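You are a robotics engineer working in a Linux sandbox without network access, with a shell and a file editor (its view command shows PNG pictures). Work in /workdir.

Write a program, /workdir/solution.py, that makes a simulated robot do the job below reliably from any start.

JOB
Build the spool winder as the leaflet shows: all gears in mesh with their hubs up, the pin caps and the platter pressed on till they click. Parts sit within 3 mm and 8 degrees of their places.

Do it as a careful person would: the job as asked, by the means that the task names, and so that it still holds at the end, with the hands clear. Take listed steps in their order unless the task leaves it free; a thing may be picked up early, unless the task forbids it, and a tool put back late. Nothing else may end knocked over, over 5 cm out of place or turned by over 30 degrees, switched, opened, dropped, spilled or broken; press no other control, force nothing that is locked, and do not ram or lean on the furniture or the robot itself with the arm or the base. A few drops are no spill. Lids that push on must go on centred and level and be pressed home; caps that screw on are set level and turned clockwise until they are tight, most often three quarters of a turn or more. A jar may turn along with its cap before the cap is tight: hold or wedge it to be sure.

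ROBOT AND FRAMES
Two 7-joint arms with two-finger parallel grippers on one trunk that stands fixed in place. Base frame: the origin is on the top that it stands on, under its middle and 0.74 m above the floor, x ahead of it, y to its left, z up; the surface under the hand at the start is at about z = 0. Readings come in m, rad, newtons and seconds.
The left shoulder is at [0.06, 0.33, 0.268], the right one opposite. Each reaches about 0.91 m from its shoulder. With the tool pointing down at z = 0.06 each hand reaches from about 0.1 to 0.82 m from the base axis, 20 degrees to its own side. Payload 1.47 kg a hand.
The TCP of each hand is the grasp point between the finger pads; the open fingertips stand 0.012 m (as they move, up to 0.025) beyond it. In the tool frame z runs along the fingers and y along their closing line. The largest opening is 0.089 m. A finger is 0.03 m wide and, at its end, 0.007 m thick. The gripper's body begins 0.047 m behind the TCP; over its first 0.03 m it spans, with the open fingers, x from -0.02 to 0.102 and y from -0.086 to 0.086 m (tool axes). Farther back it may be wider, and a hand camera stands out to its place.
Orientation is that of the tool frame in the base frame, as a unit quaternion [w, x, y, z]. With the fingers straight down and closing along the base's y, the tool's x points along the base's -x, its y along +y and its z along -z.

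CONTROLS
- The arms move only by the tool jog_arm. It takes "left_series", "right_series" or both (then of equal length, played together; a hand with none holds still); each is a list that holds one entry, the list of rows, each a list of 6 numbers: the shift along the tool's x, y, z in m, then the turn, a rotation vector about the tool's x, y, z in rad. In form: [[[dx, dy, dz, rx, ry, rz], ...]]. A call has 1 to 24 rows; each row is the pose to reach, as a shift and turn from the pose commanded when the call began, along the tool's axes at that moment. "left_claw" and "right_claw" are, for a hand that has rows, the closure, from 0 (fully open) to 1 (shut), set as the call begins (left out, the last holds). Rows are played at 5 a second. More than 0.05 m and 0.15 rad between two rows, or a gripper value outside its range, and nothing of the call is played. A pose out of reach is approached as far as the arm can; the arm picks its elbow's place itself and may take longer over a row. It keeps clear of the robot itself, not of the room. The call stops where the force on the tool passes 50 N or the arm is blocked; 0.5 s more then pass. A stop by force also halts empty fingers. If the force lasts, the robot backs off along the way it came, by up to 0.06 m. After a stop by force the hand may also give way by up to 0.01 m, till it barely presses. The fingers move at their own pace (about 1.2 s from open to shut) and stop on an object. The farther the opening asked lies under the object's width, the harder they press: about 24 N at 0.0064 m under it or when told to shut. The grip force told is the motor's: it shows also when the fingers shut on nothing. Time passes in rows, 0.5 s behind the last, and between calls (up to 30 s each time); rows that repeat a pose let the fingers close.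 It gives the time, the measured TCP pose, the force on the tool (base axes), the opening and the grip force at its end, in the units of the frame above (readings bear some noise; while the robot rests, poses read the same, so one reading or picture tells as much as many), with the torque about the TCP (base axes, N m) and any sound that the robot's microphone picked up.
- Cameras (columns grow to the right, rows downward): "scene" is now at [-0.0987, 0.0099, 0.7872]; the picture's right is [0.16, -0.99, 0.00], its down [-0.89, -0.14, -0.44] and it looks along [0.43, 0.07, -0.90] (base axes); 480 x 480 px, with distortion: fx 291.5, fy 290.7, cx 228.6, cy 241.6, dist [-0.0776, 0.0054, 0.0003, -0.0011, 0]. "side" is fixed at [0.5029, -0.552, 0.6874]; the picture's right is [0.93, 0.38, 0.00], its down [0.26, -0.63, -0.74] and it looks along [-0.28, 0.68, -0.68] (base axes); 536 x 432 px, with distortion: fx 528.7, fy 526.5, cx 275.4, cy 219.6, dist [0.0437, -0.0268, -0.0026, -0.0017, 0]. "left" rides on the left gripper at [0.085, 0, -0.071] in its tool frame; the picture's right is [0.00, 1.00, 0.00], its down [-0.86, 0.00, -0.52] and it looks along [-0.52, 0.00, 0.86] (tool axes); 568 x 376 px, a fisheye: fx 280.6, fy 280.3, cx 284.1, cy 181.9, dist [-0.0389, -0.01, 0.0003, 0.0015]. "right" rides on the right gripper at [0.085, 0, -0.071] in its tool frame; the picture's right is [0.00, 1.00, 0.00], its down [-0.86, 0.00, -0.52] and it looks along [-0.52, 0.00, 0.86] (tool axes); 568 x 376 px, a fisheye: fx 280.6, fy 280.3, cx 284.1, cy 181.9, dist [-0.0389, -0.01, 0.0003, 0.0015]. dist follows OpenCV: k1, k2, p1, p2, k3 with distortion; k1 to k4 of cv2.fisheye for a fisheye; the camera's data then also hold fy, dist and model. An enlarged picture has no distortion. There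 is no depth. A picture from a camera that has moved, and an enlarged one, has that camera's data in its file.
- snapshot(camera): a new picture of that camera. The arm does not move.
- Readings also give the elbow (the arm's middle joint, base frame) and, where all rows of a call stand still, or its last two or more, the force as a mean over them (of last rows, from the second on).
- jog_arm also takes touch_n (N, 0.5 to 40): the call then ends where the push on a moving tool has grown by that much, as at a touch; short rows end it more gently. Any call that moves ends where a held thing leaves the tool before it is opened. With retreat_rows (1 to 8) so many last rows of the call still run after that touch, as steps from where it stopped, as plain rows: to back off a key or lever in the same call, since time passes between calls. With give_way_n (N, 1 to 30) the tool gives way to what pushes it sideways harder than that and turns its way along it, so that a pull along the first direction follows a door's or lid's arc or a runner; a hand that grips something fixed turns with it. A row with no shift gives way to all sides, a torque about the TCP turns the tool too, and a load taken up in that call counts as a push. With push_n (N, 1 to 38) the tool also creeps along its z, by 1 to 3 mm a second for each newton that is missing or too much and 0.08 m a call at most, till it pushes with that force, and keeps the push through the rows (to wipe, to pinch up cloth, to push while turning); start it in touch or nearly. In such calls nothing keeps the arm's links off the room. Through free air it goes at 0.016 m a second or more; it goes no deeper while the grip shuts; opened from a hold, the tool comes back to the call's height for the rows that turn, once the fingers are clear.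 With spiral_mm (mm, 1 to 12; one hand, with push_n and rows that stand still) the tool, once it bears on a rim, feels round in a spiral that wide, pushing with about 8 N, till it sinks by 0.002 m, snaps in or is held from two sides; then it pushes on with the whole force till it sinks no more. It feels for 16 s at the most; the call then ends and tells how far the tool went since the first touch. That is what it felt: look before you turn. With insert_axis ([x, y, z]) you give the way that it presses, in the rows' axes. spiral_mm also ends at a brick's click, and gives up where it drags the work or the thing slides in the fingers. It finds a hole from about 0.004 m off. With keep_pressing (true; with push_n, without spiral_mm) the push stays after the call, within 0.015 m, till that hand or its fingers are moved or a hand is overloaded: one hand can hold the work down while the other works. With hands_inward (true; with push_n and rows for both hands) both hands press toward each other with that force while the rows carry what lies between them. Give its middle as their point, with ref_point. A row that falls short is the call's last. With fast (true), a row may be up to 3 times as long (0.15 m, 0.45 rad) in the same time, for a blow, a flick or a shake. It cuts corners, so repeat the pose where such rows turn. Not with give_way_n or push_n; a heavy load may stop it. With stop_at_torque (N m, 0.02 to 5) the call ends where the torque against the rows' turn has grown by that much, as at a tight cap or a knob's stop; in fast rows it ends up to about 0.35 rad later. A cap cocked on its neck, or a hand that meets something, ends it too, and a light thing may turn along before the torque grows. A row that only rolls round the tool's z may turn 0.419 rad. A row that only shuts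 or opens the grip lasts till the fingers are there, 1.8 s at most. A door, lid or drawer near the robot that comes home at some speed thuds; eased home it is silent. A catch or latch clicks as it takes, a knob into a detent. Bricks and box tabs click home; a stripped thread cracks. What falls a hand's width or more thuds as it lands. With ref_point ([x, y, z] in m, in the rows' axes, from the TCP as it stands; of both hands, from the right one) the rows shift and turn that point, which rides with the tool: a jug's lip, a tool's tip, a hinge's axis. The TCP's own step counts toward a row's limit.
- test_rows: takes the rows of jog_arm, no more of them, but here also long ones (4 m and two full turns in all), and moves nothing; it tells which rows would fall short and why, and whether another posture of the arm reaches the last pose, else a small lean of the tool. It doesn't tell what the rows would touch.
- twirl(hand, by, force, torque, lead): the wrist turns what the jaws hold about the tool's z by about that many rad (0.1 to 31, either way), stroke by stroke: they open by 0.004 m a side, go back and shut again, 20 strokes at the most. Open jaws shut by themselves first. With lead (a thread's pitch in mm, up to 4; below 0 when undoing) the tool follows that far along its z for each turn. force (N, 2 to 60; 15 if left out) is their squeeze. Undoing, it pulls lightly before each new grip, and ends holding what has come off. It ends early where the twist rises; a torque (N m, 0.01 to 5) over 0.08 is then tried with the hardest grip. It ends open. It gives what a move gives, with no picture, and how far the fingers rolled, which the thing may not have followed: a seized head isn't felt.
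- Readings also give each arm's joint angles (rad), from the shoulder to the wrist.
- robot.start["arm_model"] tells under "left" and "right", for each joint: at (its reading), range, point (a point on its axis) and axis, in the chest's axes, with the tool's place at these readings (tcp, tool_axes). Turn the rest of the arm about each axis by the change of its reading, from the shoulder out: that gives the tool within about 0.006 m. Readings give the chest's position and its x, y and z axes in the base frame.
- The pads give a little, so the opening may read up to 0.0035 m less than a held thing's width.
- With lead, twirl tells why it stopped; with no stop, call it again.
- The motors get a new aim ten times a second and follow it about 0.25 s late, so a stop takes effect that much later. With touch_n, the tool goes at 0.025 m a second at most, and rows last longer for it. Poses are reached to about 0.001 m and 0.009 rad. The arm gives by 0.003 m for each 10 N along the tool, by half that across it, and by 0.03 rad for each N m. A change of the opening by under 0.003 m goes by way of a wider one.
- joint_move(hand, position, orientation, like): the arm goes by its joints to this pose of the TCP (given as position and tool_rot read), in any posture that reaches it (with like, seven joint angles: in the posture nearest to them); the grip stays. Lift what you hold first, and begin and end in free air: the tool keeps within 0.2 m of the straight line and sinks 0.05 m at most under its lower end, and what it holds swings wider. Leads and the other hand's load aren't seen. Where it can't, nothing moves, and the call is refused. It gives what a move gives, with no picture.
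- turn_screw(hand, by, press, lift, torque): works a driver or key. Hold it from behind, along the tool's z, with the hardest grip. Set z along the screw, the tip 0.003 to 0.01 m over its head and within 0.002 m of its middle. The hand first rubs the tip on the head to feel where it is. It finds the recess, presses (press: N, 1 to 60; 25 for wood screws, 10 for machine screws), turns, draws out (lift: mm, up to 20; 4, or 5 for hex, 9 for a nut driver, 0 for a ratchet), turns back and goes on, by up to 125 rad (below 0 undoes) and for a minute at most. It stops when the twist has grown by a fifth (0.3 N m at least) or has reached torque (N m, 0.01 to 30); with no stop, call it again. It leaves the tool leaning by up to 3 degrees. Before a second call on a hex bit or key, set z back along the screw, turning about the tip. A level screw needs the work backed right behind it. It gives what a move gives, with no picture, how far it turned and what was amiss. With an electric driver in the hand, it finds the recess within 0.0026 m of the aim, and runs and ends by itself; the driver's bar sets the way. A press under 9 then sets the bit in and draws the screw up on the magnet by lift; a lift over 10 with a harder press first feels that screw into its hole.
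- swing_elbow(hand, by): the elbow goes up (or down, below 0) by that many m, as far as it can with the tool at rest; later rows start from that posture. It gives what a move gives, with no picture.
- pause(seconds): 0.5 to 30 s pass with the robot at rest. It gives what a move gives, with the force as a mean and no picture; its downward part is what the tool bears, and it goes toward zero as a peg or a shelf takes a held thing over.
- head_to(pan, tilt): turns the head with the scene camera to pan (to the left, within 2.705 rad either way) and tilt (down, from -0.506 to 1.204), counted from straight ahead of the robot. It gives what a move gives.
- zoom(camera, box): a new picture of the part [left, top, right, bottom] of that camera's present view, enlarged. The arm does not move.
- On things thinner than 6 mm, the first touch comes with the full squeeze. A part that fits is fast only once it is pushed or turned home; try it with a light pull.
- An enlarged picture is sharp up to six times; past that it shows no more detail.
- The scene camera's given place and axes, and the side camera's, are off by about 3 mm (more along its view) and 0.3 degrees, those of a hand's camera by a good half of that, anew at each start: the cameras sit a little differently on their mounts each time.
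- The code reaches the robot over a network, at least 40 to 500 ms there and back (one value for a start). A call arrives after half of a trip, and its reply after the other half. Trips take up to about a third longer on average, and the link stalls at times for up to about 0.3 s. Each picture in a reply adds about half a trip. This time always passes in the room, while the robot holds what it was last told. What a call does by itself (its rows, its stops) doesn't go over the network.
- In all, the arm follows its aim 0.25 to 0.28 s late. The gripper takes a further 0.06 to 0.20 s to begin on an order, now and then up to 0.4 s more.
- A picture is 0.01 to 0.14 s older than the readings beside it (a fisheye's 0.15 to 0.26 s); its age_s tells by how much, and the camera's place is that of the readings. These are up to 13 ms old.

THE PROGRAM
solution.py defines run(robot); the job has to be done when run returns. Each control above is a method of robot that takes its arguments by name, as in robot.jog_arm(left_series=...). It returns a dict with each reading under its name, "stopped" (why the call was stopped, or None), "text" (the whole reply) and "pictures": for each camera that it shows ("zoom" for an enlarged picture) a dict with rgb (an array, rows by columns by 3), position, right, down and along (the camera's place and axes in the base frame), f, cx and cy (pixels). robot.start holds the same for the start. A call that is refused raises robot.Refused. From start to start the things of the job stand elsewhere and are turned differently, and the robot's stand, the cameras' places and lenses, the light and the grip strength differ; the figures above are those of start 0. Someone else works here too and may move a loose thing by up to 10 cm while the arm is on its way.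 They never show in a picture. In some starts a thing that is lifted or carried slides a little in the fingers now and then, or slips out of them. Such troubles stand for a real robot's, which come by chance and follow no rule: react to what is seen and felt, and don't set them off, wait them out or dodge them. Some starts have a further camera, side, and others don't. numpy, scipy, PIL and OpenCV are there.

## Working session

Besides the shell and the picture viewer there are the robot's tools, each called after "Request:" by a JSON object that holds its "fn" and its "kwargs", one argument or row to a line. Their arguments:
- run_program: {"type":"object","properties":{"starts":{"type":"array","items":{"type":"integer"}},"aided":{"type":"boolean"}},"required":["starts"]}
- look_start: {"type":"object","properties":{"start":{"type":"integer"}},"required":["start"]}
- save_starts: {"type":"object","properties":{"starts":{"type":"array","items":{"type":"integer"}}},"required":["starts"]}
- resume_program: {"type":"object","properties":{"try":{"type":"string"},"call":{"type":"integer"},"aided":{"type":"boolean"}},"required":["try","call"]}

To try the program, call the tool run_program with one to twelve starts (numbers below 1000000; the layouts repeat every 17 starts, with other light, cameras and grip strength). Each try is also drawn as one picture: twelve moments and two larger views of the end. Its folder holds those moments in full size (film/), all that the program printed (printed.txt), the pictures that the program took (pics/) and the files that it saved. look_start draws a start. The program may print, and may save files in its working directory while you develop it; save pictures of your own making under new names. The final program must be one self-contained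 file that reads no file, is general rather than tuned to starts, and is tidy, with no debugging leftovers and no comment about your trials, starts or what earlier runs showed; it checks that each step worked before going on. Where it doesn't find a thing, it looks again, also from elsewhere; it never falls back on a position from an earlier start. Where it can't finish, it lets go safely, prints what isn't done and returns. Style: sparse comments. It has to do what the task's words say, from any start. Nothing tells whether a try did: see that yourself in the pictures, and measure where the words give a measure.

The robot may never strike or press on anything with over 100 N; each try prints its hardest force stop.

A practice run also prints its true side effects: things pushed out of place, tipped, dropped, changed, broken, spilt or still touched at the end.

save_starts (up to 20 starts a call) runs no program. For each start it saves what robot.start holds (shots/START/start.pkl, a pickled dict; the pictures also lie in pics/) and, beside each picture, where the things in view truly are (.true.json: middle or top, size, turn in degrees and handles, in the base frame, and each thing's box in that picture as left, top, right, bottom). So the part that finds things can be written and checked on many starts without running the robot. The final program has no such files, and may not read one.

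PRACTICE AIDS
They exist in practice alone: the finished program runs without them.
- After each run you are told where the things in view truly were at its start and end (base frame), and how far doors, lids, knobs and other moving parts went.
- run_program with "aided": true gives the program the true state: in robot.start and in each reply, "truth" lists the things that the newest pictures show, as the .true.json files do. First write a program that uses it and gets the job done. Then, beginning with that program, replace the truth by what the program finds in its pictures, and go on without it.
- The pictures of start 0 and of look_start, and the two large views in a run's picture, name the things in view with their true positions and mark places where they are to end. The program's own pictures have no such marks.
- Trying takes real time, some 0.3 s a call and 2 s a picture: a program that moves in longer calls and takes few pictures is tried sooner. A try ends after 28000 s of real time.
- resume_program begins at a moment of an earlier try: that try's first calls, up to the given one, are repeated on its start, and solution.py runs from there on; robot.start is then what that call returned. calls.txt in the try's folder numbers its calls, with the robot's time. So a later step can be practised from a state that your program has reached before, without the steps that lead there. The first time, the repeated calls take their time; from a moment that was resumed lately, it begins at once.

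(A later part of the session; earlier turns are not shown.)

Request:
{"fn": "run_program", "kwargs": {
  "starts": [102,103,104,105,106,108,109,110,113,114],
  "aided": true
}}

```text
start 102: the program ran to its end; ended at 992 s after 623 calls; force stops 0; side effects: none; picture: runs/026_start102/film.png
truly, at the start (base frame, m): winder base middle [0.309, 0.028, 0.041], turned 131.0 degrees; sun gear middle [0.227, -0.131, 0.01], turned 107.0 degrees; bronze bush middle [0.146, -0.238, 0.01], turned -35.0 degrees; planet gear middle [0.451, 0.047, 0.01], turned -19.0 degrees; bronze bush middle [0.118, 0.001, 0.01], turned -107.0 degrees; planet gear middle [0.233, -0.227, 0.01], turned 93.0 degrees; bronze bush middle [0.227, 0.208, 0.01], turned 23.0 degrees; planet gear middle [0.365, -0.154, 0.01], turned -165.0 degrees; ring gear middle [0.133, 0.212, 0.017], turned 8.0 degrees; pin cap middle [0.129, -0.043, 0.006], turned -74.0 degrees; pin cap middle [0.181, -0.032, 0.006], turned 52.0 degrees; pin cap middle [0.412, 0.158, 0.006], turned 168.0 degrees; spool platter middle [0.365, 0.301, 0.024], turned -1.0 degrees; spool winder leaflet middle [0.592, 0.111, 0.133], turned -90.0 degrees
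truly, at the end (base frame, m): winder base middle [0.316, 0.102, 0.041], turned 108.0 degrees; sun gear middle [0.311, 0.1, 0.064], turned -173.0 degrees; bronze bush middle [0.333, 0.08, 0.064], turned 84.0 degrees; planet gear middle [0.283, 0.09, 0.064], turned -161.0 degrees; bronze bush middle [0.318, 0.129, 0.064], turned -31.0 degrees; planet gear middle [0.333, 0.08, 0.064], turned 108.0 degrees; bronze bush middle [0.283, 0.09, 0.064], turned 54.0 degrees; planet gear middle [0.318, 0.129, 0.064], turned 99.0 degrees; ring gear middle [0.312, 0.099, 0.071], turned -48.0 degrees; pin cap middle [0.317, 0.129, 0.08], turned -167.0 degrees; pin cap middle [0.283, 0.091, 0.08], turned 72.0 degrees; pin cap middle [0.334, 0.08, 0.08], turned -62.0 degrees; spool platter middle [0.312, 0.099, 0.106], turned -11.0 degrees
[45] sun gear: INJECTED over base
[55] sun gear: the right arm met something
[57] INJECTED drag (-32.9 37.7 0.0 y0.0 t0.0)
[57] sun gear: the base cannot be moved
[57] sun gear: no hand can get at the place
[57] sun gear: no hand can get at the place
[57] sun gear: no hand can get at the place
[68] sun gear: no hand can get at the place
[68] sun gear: no hand can get at the place
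[81] sun gear: the sun gear is no longer where it was
[87] sun gear: no hand can get at the place
[214] bush: INJECTED over base
[238] bush: the bush is no longer where it was
[345] pin cap: the pin cap slipped out of the fingers
[430] pin cap: INJECTED over table
[434] pin cap: no hand can get at the place
[472] pin cap: the right arm met something
[623] calls 623 time 992.1 cpu 217 MB 348

start 103: the program ran to its end; ended at 849 s after 578 calls; force stops 0; side effects: none; picture: runs/026_start103/film.png
truly, at the start (base frame, m): winder base middle [0.377, 0.386, 0.041], turned 5.0 degrees; sun gear middle [0.414, 0.105, 0.01], turned 70.0 degrees; bronze bush middle [0.392, 0.181, 0.01], turned 150.0 degrees; planet gear middle [0.112, 0.121, 0.01], turned -112.0 degrees; bronze bush middle [0.21, 0.323, 0.01], turned 104.0 degrees; planet gear middle [0.494, 0.34, 0.01], turned 22.0 degrees; bronze bush middle [0.211, 0.354, 0.01], turned 127.0 degrees; planet gear middle [0.456, 0.233, 0.01], turned 5.0 degrees; ring gear middle [0.165, 0.486, 0.017], turned -38.0 degrees; pin cap middle [0.173, 0.213, 0.006], turned -63.0 degrees; pin cap middle [0.31, 0.147, 0.006], turned -5.0 degrees; pin cap middle [0.279, 0.096, 0.006], turned 142.0 degrees; spool platter middle [0.368, 0.588, 0.024], turned -61.0 degrees; radio module middle [0.403, -0.082, 0.019], turned -96.0 degrees; relay middle [0.403, -0.139, 0.012], turned -83.0 degrees; blade fuse middle [0.403, -0.199, 0.014], turned -90.0 degrees
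truly, at the end (base frame, m): winder base middle [0.376, 0.384, 0.041], turned 6.0 degrees; sun gear middle [0.375, 0.389, 0.064], turned -11.0 degrees; bronze bush middle [0.402, 0.377, 0.064], turned -39.0 degrees; planet gear middle [0.351, 0.372, 0.064], turned -56.0 degrees; bronze bush middle [0.351, 0.372, 0.064], turned 20.0 degrees; planet gear middle [0.402, 0.377, 0.064], turned 131.0 degrees; bronze bush middle [0.372, 0.419, 0.064], turned 36.0 degrees; planet gear middle [0.372, 0.419, 0.064], turned 98.0 degrees; ring gear middle [0.375, 0.39, 0.071], turned -59.0 degrees; pin cap middle [0.351, 0.371, 0.08], turned 33.0 degrees; pin cap middle [0.372, 0.419, 0.08], turned -15.0 degrees; pin cap middle [0.403, 0.377, 0.08], turned -169.0 degrees; spool platter middle [0.375, 0.39, 0.106], turned -114.0 degrees
[50] sun gear: the sun gear is no longer where it was
[67] sun gear: INJECTED over base
[78] sun gear: the right arm met something
[89] sun gear: the left arm met something
[100] sun gear: the right arm met something
[113] sun gear: the left arm met something
[122] sun gear: the left arm met something
[136] sun gear: the right arm met something
[154] sun gear: the left arm met something
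[172] sun gear: the right arm met something
[264] bush: INJECTED over base
[350] planet gear: INJECTED over base
[578] calls 578 time 849.2 cpu 177 MB 943

start 104: the program ran to its end; ended at 234 s after 162 calls; force stops 0; side effects: none; picture: runs/026_start104/film.png
truly, at the start (base frame, m): winder base middle [0.289, 0.177, 0.041], turned -178.0 degrees; sun gear middle [0.252, -0.09, 0.01], turned -147.0 degrees; bronze bush middle [0.216, -0.041, 0.01], turned -75.0 degrees; planet gear middle [0.405, -0.179, 0.01], turned -16.0 degrees; bronze bush middle [0.372, 0.037, 0.01], turned -81.0 degrees; planet gear middle [0.162, 0.177, 0.01], turned 7.0 degrees; bronze bush middle [0.588, -0.086, 0.01], turned -6.0 degrees; planet gear middle [0.431, 0.008, 0.01], turned 7.0 degrees; ring gear middle [0.219, 0.37, 0.017], turned 126.0 degrees; pin cap middle [0.419, 0.073, 0.006], turned 53.0 degrees; pin cap middle [0.357, -0.083, 0.006], turned 104.0 degrees; pin cap middle [0.224, 0.063, 0.006], turned -67.0 degrees; spool platter middle [0.38, 0.367, 0.024], turned -169.0 degrees; spool winder leaflet middle [0.636, 0.156, 0.133], turned -88.0 degrees; radio module middle [0.403, -0.282, 0.019], turned -96.0 degrees; relay middle [0.403, -0.339, 0.012], turned -83.0 degrees
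truly, at the end (base frame, m): winder base middle [0.297, 0.195, 0.041], turned -175.0 degrees; sun gear middle [0.297, 0.19, 0.064], turned 109.0 degrees; bronze bush middle [0.326, 0.169, 0.06], turned -162.0 degrees; planet gear middle [0.405, -0.179, 0.01], turned -16.0 degrees; bronze bush middle [0.3, 0.161, 0.064], turned 74.0 degrees; planet gear middle [0.162, 0.177, 0.01], turned 7.0 degrees; bronze bush middle [0.588, -0.086, 0.01], turned -6.0 degrees; planet gear middle [0.431, 0.008, 0.01], turned 7.0 degrees; ring gear middle [0.219, 0.37, 0.017], turned 126.0 degrees; pin cap middle [0.419, 0.073, 0.006], turned 53.0 degrees; pin cap middle [0.357, -0.083, 0.006], turned 104.0 degrees; pin cap middle [0.224, 0.063, 0.006], turned -67.0 degrees; spool platter middle [0.38, 0.367, 0.024], turned -169.0 degrees
[78] bush: INJECTED over base
[95] bush: the left arm met something
[97] bush: no hand can get at the place
[97] bush: no hand can get at the place
[116] bush: the bush is no longer where it was
[120] bush: no hand can get at the place
[130] bush: no hand can get at the place
[130] bush: no hand can get at the place
[140] bush: no hand can get at the place
[140] bush: no hand can get at the place
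[150] bush: no hand can get at the place
[150] bush: no hand can get at the place
[162] not done: 2 x bush
[162] not done: 3 x planet gear
[162] not done: 3 x pin cap
[162] not done: 1 x ring gear
[162] not done: 1 x platter
[162] calls 162 time 234.3 cpu 41 MB 352

start 105: the program ran to its end; ended at 199 s after 158 calls; force stops 0; side effects: none; picture: runs/026_start105/film.png
truly, at the start (base frame, m): winder base middle [0.145, -0.087, 0.041], turned 172.0 degrees; sun gear middle [0.575, -0.157, 0.01], turned -114.0 degrees; bronze bush middle [0.393, 0.054, 0.01], turned -136.0 degrees; planet gear middle [0.335, 0.203, 0.01], turned -61.0 degrees; bronze bush middle [0.235, 0.116, 0.01], turned 161.0 degrees; planet gear middle [0.395, -0.214, 0.01], turned -137.0 degrees; bronze bush middle [0.241, -0.265, 0.01], turned -67.0 degrees; planet gear middle [0.325, -0.019, 0.01], turned -161.0 degrees; ring gear middle [0.274, 0.346, 0.017], turned 145.0 degrees; pin cap middle [0.379, 0.091, 0.006], turned -35.0 degrees; pin cap middle [0.433, 0.065, 0.006], turned -35.0 degrees; pin cap middle [0.452, 0.006, 0.006], turned -146.0 degrees; spool platter middle [0.444, 0.323, 0.024], turned 162.0 degrees; spool winder leaflet middle [0.647, 0.106, 0.133], turned -88.0 degrees; radio module middle [0.403, -0.332, 0.019], turned -96.0 degrees; relay middle [0.403, -0.389, 0.012], turned -83.0 degrees
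truly, at the end (base frame, m): winder base middle [0.183, -0.069, 0.041], turned 176.0 degrees; sun gear middle [0.183, -0.074, 0.064], turned -169.0 degrees; bronze bush middle [0.182, -0.226, 0.006], turned -15.0 degrees; planet gear middle [0.335, 0.203, 0.01], turned -61.0 degrees; bronze bush middle [0.235, 0.116, 0.01], turned 161.0 degrees; planet gear middle [0.395, -0.214, 0.01], turned -137.0 degrees; bronze bush middle [0.199, -0.217, 0.01], turned -67.0 degrees; planet gear middle [0.325, -0.019, 0.01], turned -161.0 degrees; ring gear middle [0.274, 0.346, 0.017], turned 145.0 degrees; pin cap middle [0.379, 0.091, 0.006], turned -35.0 degrees; pin cap middle [0.433, 0.065, 0.006], turned -35.0 degrees; pin cap middle [0.452, 0.006, 0.006], turned -146.0 degrees; spool platter middle [0.444, 0.323, 0.024], turned 162.0 degrees
[64] bush: the bush is no longer where it was
[91] bush: INJECTED over base
[95] bush: no hand can get at the place
[95] bush: no hand can get at the place
[116] bush: no hand can get at the place
[116] bush: no hand can get at the place
[126] bush: no hand can get at the place
[126] bush: no hand can get at the place
[136] bush: no hand can get at the place
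[136] bush: no hand can get at the place
[147] bush: no hand can get at the place
[147] bush: no hand can get at the place
[158] not done: 3 x bush
[158] not done: 3 x planet gear
[158] not done: 3 x pin cap
[158] not done: 1 x ring gear
[158] not done: 1 x platter
[158] calls 158 time 198.6 cpu 34 MB 330

start 106: the program ran to its end; ended at 984 s after 535 calls; force stops 0; side effects: none; picture: runs/026_start106/film.png
truly, at the start (base frame, m): winder base middle [0.328, 0.158, 0.041], turned -81.0 degrees; sun gear middle [0.481, 0.236, 0.01], turned 153.0 degrees; bronze bush middle [0.175, 0.183, 0.01], turned -143.0 degrees; planet gear middle [0.206, -0.046, 0.01], turned 133.0 degrees; bronze bush middle [0.464, 0.015, 0.01], turned 126.0 degrees; planet gear middle [0.452, -0.175, 0.01], turned 75.0 degrees; bronze bush middle [0.484, 0.117, 0.01], turned -127.0 degrees; planet gear middle [0.328, 0.029, 0.01], turned -60.0 degrees; ring gear middle [0.195, 0.425, 0.017], turned -16.0 degrees; pin cap middle [0.233, 0.262, 0.006], turned 8.0 degrees; pin cap middle [0.481, 0.062, 0.006], turned 52.0 degrees; pin cap middle [0.445, 0.141, 0.006], turned 17.0 degrees; spool platter middle [0.423, 0.375, 0.024], turned 66.0 degrees; spool winder leaflet middle [0.642, 0.161, 0.133], turned -90.0 degrees
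truly, at the end (base frame, m): winder base middle [0.313, 0.148, 0.041], turned -89.0 degrees; sun gear middle [0.318, 0.149, 0.064], turned 44.0 degrees; bronze bush middle [0.302, 0.174, 0.064], turned -37.0 degrees; planet gear middle [0.304, 0.122, 0.064], turned 99.0 degrees; bronze bush middle [0.304, 0.122, 0.064], turned 131.0 degrees; planet gear middle [0.348, 0.149, 0.064], turned -178.0 degrees; bronze bush middle [0.348, 0.149, 0.064], turned -79.0 degrees; planet gear middle [0.302, 0.173, 0.064], turned 155.0 degrees; ring gear middle [0.317, 0.147, 0.071], turned -112.0 degrees; pin cap middle [0.302, 0.174, 0.08], turned 37.0 degrees; pin cap middle [0.303, 0.122, 0.08], turned 52.0 degrees; pin cap middle [0.348, 0.149, 0.08], turned -160.0 degrees; spool platter middle [0.317, 0.147, 0.106], turned 151.0 degrees
[47] sun gear: INJECTED over base
[58] sun gear: the right arm met something
[163] INJECTED drag (-19.9 -2.4 0.0 y0.0 t0.0)
[374] pin cap: INJECTED over table
[476] platter: INJECTED over base
[535] calls 535 time 984.1 cpu 188 MB 330

start 108: the program ran to its end; ended at 1044 s after 631 calls; force stops 0; side effects: none; picture: runs/026_start108/film.png
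truly, at the start (base frame, m): winder base middle [0.392, 0.183, 0.041], turned -90.0 degrees; sun gear middle [0.589, -0.16, 0.01], turned -133.0 degrees; bronze bush middle [0.498, 0.047, 0.01], turned -11.0 degrees; planet gear middle [0.453, -0.038, 0.01], turned 43.0 degrees; bronze bush middle [0.06, 0.072, 0.01], turned 10.0 degrees; planet gear middle [0.347, -0.005, 0.01], turned 173.0 degrees; bronze bush middle [0.241, -0.061, 0.01], turned 16.0 degrees; planet gear middle [0.235, 0.206, 0.01], turned -100.0 degrees; ring gear middle [0.236, 0.397, 0.017], turned 116.0 degrees; pin cap middle [0.398, -0.071, 0.006], turned -39.0 degrees; pin cap middle [0.228, 0.058, 0.006], turned 2.0 degrees; pin cap middle [0.306, -0.078, 0.006], turned -138.0 degrees; spool platter middle [0.414, 0.374, 0.024], turned -81.0 degrees; radio module middle [0.403, -0.282, 0.019], turned -96.0 degrees; spool winder leaflet middle [0.64, 0.176, 0.133], turned -86.0 degrees; relay middle [0.403, -0.339, 0.012], turned -83.0 degrees
truly, at the end (base frame, m): winder base middle [0.364, 0.133, 0.041], turned -88.0 degrees; sun gear middle [0.37, 0.134, 0.064], turned -70.0 degrees; bronze bush middle [0.356, 0.107, 0.064], turned 25.0 degrees; planet gear middle [0.356, 0.108, 0.064], turned 32.0 degrees; bronze bush middle [0.354, 0.158, 0.064], turned 122.0 degrees; planet gear middle [0.4, 0.135, 0.064], turned -92.0 degrees; bronze bush middle [0.4, 0.135, 0.064], turned 42.0 degrees; planet gear middle [0.354, 0.158, 0.064], turned -178.0 degrees; ring gear middle [0.369, 0.133, 0.071], turned 37.0 degrees; pin cap middle [0.356, 0.107, 0.08], turned 97.0 degrees; pin cap middle [0.353, 0.159, 0.08], turned 49.0 degrees; pin cap middle [0.399, 0.135, 0.08], turned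 -75.0 degrees; spool platter middle [0.369, 0.133, 0.106], turned -87.0 degrees
[43] INJECTED drag (-26.0 -14.9 0.0 y0.0 t0.0)
[88] bush: INJECTED over base
[94] bush: no hand can get at the place
[116] bush: no hand can get at the place
[116] bush: no hand can get at the place
[129] bush: the bush is no longer where it was
[391] planet gear: the planet gear is no longer where it was
[461] planet gear: INJECTED over table
[593] platter: INJECTED over table
[631] calls 631 time 1043.7 cpu 360 MB 1091

start 109: the program ran to its end; ended at 853 s after 534 calls; force stops 0; side effects: none; picture: runs/026_start109/film.png
truly, at the start (base frame, m): winder base middle [0.209, 0.162, 0.041], turned 172.0 degrees; sun gear middle [0.311, -0.259, 0.01], turned -169.0 degrees; bronze bush middle [0.372, 0.028, 0.01], turned -141.0 degrees; planet gear middle [0.084, -0.01, 0.01], turned -15.0 degrees; bronze bush middle [0.298, -0.208, 0.01], turned -114.0 degrees; planet gear middle [0.311, 0.0, 0.01], turned 81.0 degrees; bronze bush middle [0.388, 0.166, 0.01], turned 119.0 degrees; planet gear middle [0.331, 0.189, 0.01], turned -144.0 degrees; ring gear middle [0.241, 0.37, 0.017], turned 127.0 degrees; pin cap middle [0.332, -0.164, 0.006], turned 99.0 degrees; pin cap middle [0.094, 0.153, 0.006], turned 103.0 degrees; pin cap middle [0.229, 0.021, 0.006], turned -133.0 degrees; spool platter middle [0.398, 0.294, 0.024], turned 90.0 degrees; spool winder leaflet middle [0.592, 0.111, 0.133], turned -90.0 degrees
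truly, at the end (base frame, m): winder base middle [0.222, 0.021, 0.041], turned 138.0 degrees; sun gear middle [0.218, 0.017, 0.064], turned -55.0 degrees; bronze bush middle [0.247, 0.011, 0.064], turned 161.0 degrees; planet gear middle [0.247, 0.011, 0.064], turned -74.0 degrees; bronze bush middle [0.21, 0.046, 0.064], turned 126.0 degrees; planet gear middle [0.199, -0.005, 0.064], turned 80.0 degrees; bronze bush middle [0.199, -0.005, 0.064], turned 166.0 degrees; planet gear middle [0.21, 0.045, 0.064], turned 133.0 degrees; ring gear middle [0.219, 0.017, 0.071], turned 152.0 degrees; pin cap middle [0.198, -0.005, 0.08], turned 148.0 degrees; pin cap middle [0.209, 0.046, 0.08], turned 174.0 degrees; pin cap middle [0.248, 0.011, 0.08], turned 15.0 degrees; spool platter middle [0.219, 0.017, 0.106], turned 17.0 degrees
[77] sun gear: the sun gear is no longer where it was
[100] sun gear: INJECTED over table
[204] INJECTED drag (15.8 -12.2 0.0 y0.0 t0.0)
[345] pin cap: INJECTED over base
[354] pin cap: no hand can get at the place
[460] ring gear: INJECTED over table
[534] calls 534 time 853.3 cpu 142 MB 191

start 110: the program ran to its end; ended at 774 s after 578 calls; force stops 0; side effects: none; picture: runs/026_start110/film.png
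truly, at the start (base frame, m): winder base middle [0.226, 0.372, 0.041], turned -150.0 degrees; sun gear middle [0.064, 0.144, 0.01], turned 164.0 degrees; bronze bush middle [0.405, 0.082, 0.01], turned 6.0 degrees; planet gear middle [0.365, 0.197, 0.01], turned -80.0 degrees; bronze bush middle [0.358, 0.291, 0.01], turned -25.0 degrees; planet gear middle [0.442, 0.267, 0.01], turned 167.0 degrees; bronze bush middle [0.515, 0.357, 0.01], turned -53.0 degrees; planet gear middle [0.175, 0.083, 0.01], turned 138.0 degrees; ring gear middle [0.232, 0.582, 0.017], turned 21.0 degrees; pin cap middle [0.264, 0.203, 0.006], turned -28.0 degrees; pin cap middle [0.475, 0.175, 0.006], turned 9.0 degrees; pin cap middle [0.428, 0.157, 0.006], turned 126.0 degrees; spool platter middle [0.435, 0.505, 0.024], turned 107.0 degrees; radio module middle [0.403, -0.082, 0.019], turned -96.0 degrees; spool winder leaflet middle [0.65, 0.381, 0.133], turned -90.0 degrees; relay middle [0.403, -0.139, 0.012], turned -83.0 degrees
truly, at the end (base frame, m): winder base middle [0.328, 0.322, 0.041], turned 176.0 degrees; sun gear middle [0.327, 0.317, 0.064], turned -110.0 degrees; bronze bush middle [0.326, 0.288, 0.064], turned -146.0 degrees; planet gear middle [0.326, 0.288, 0.064], turned -59.0 degrees; bronze bush middle [0.303, 0.334, 0.064], turned -107.0 degrees; planet gear middle [0.354, 0.331, 0.064], turned 148.0 degrees; bronze bush middle [0.354, 0.33, 0.064], turned -133.0 degrees; planet gear middle [0.303, 0.334, 0.064], turned -152.0 degrees; ring gear middle [0.327, 0.317, 0.071], turned -7.0 degrees; pin cap middle [0.303, 0.334, 0.08], turned 13.0 degrees; pin cap middle [0.354, 0.33, 0.08], turned -154.0 degrees; pin cap middle [0.325, 0.287, 0.08],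 turned -28.0 degrees; spool platter middle [0.327, 0.317, 0.106], turned 57.0 degrees
[107] bush: the left arm declines the way
[184] bush: INJECTED over base
[460] INJECTED drag (112.9 -64.5 0.0 y0.0 t0.0)
[489] ring gear: INJECTED over base
[542] platter: INJECTED over table
[578] calls 578 time 773.9 cpu 136 MB 627

start 113: the program ran to its end; ended at 2433 s after 1100 calls; force stops 0; side effects: none; picture: runs/026_start113/film.png
truly, at the start (base frame, m): winder base middle [0.314, 0.171, 0.041], turned 89.0 degrees; sun gear middle [0.171, 0.241, 0.01], turned -162.0 degrees; bronze bush middle [0.316, 0.031, 0.01], turned -164.0 degrees; planet gear middle [0.451, 0.185, 0.01], turned -77.0 degrees; bronze bush middle [0.408, 0.128, 0.01], turned -88.0 degrees; planet gear middle [0.452, 0.027, 0.01], turned -140.0 degrees; bronze bush middle [0.112, 0.059, 0.01], turned 177.0 degrees; planet gear middle [0.342, -0.147, 0.01], turned 72.0 degrees; ring gear middle [0.243, 0.399, 0.017], turned 9.0 degrees; pin cap middle [0.409, -0.145, 0.006], turned -97.0 degrees; pin cap middle [0.506, 0.189, 0.006], turned 162.0 degrees; pin cap middle [0.461, 0.136, 0.006], turned -49.0 degrees; spool platter middle [0.402, 0.396, 0.024], turned 96.0 degrees; spool winder leaflet middle [0.641, 0.195, 0.133], turned -93.0 degrees; radio module middle [0.403, -0.282, 0.019], turned -96.0 degrees
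truly, at the end (base frame, m): winder base middle [0.314, 0.172, 0.041], turned 89.0 degrees; sun gear middle [0.308, 0.171, 0.064], turned 138.0 degrees; bronze bush middle [0.324, 0.146, 0.064], turned -174.0 degrees; planet gear middle [0.323, 0.198, 0.064], turned 147.0 degrees; bronze bush middle [0.279, 0.172, 0.064], turned -93.0 degrees; planet gear middle [0.323, 0.146, 0.064], turned 118.0 degrees; bronze bush middle [0.324, 0.198, 0.064], turned -165.0 degrees; planet gear middle [0.279, 0.172, 0.064], turned 145.0 degrees; ring gear middle [0.308, 0.172, 0.071], turned -6.0 degrees; pin cap middle [0.323, 0.145, 0.08], turned -7.0 degrees; pin cap middle [0.324, 0.197, 0.08], turned 41.0 degrees; pin cap middle [0.279, 0.172, 0.08], turned 24.0 degrees; spool platter middle [0.308, 0.172, 0.106], turned 30.0 degrees
[161] planet gear: INJECTED over base
[276] planet gear: a fallen part would not stand up
[396] planet gear: a fallen part would not stand up
[515] planet gear: a fallen part would not stand up
[637] planet gear: a fallen part would not stand up
[760] planet gear: a fallen part would not stand up
[883] planet gear: a fallen part would not stand up
[993] ring gear: INJECTED over base
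[1061] platter: INJECTED over table
[1100] calls 1100 time 2433.0 cpu 541 MB 449

start 114: the program ran to its end; ended at 381 s after 255 calls; force stops 0; side effects: none; picture: runs/026_start114/film.png
truly, at the start (base frame, m): winder base middle [0.202, 0.054, 0.041], turned 104.0 degrees; sun gear middle [0.36, 0.059, 0.01], turned 131.0 degrees; bronze bush middle [0.302, -0.173, 0.01], turned 135.0 degrees; planet gear middle [0.142, -0.121, 0.01], turned 140.0 degrees; bronze bush middle [0.402, -0.083, 0.01], turned 150.0 degrees; planet gear middle [0.394, -0.004, 0.01], turned 14.0 degrees; bronze bush middle [0.317, -0.204, 0.01], turned -32.0 degrees; planet gear middle [0.25, -0.118, 0.01], turned -93.0 degrees; ring gear middle [0.181, 0.217, 0.017], turned -8.0 degrees; pin cap middle [0.257, -0.243, 0.006], turned 41.0 degrees; pin cap middle [0.461, -0.181, 0.006], turned -169.0 degrees; pin cap middle [0.297, -0.069, 0.006], turned -41.0 degrees; spool platter middle [0.371, 0.346, 0.024], turned 123.0 degrees; spool winder leaflet middle [0.596, 0.075, 0.133], turned -90.0 degrees; radio module middle [0.353, -0.332, 0.019], turned -96.0 degrees; relay middle [0.353, -0.389, 0.012], turned -83.0 degrees
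truly, at the end (base frame, m): winder base middle [0.202, 0.054, 0.041], turned 104.0 degrees; sun gear middle [0.197, 0.053, 0.064], turned 149.0 degrees; bronze bush middle [0.205, 0.082, 0.064], turned 88.0 degrees; planet gear middle [0.142, -0.121, 0.01], turned 140.0 degrees; bronze bush middle [0.218, 0.031, 0.064], turned -46.0 degrees; planet gear middle [0.394, -0.004, 0.01], turned 14.0 degrees; bronze bush middle [0.309, -0.277, 0.006], turned -10.0 degrees; planet gear middle [0.25, -0.118, 0.01], turned -93.0 degrees; ring gear middle [0.181, 0.217, 0.017], turned -8.0 degrees; pin cap middle [0.257, -0.243, 0.006], turned 41.0 degrees; pin cap middle [0.461, -0.181, 0.006], turned -169.0 degrees; pin cap middle [0.297, -0.069, 0.006], turned -41.0 degrees; spool platter middle [0.371, 0.346, 0.024], turned 123.0 degrees
[47] sun gear: INJECTED over table
[123] bush: INJECTED over table
[134] bush: the fingers missed the bush
[146] bush: the fingers missed the bush
[157] bush: the fingers missed the bush
[168] bush: the fingers missed the bush
[179] bush: the fingers missed the bush
[190] bush: the fingers missed the bush
[201] bush: the fingers missed the bush
[213] bush: the fingers missed the bush
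[225] bush: the fingers missed the bush
[236] bush: the fingers missed the bush
[247] bush: the fingers missed the bush
[255] not done: 1 x bush
[255] not done: 3 x planet gear
[255] not done: 3 x pin cap
[255] not done: 1 x ring gear
[255] not done: 1 x platter
[255] calls 255 time 381.3 cpu 43 MB 341
```

```bash
cd /workdir && wc -l src/*.py && cat build.sh && cat tools/lg.sh
```

```text
  108 src/00_head.py
  187 src/10_shapes.py
  190 src/20_fit.py
  164 src/30_kin.py
  118 src/40_arm.py
  112 src/45_find.py
  154 src/50_bench.py
  183 src/60_survey.py
  150 src/65_handle.py
  234 src/70_job.py
 1600 total
#!/bin/sh
# ./build.sh [dev files...]
cd /workdir; cat src/*.py > solution.py
for f in "$@"; do cat dev/$f.py >> solution.py; done
python3 -m py_compile solution.py
#!/bin/sh
# lg.sh START FROM TO [width] [q] -> compact log of the newest try on a start (START may be RRRsNN)
case $1 in *s*) f=$(ls -d /workdir/runs/*${1%s*}_start${1#*s} | tail -1);; *) f=$(ls -d /workdir/runs/*_start$1 | tail -1);; esac
Q='s/ q \[[^]]*\]//'; [ -n "$5" ] && Q=''
awk -v a=${2:-0} -v b=${3:-9999} '$1+0>=a && $1+0<=b' $f/log.txt | sed -E "s/ +/ /g; s/(left|right)_claw/c/; s/jog_a/j/; s/ 1 \[\] / /; s/; the commanded pose is now the measured one//; s/\[ /[/g; s/ \]/]/g; s/, / /g; s/'//g; $Q" | cut -c1-${4:-200}
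```

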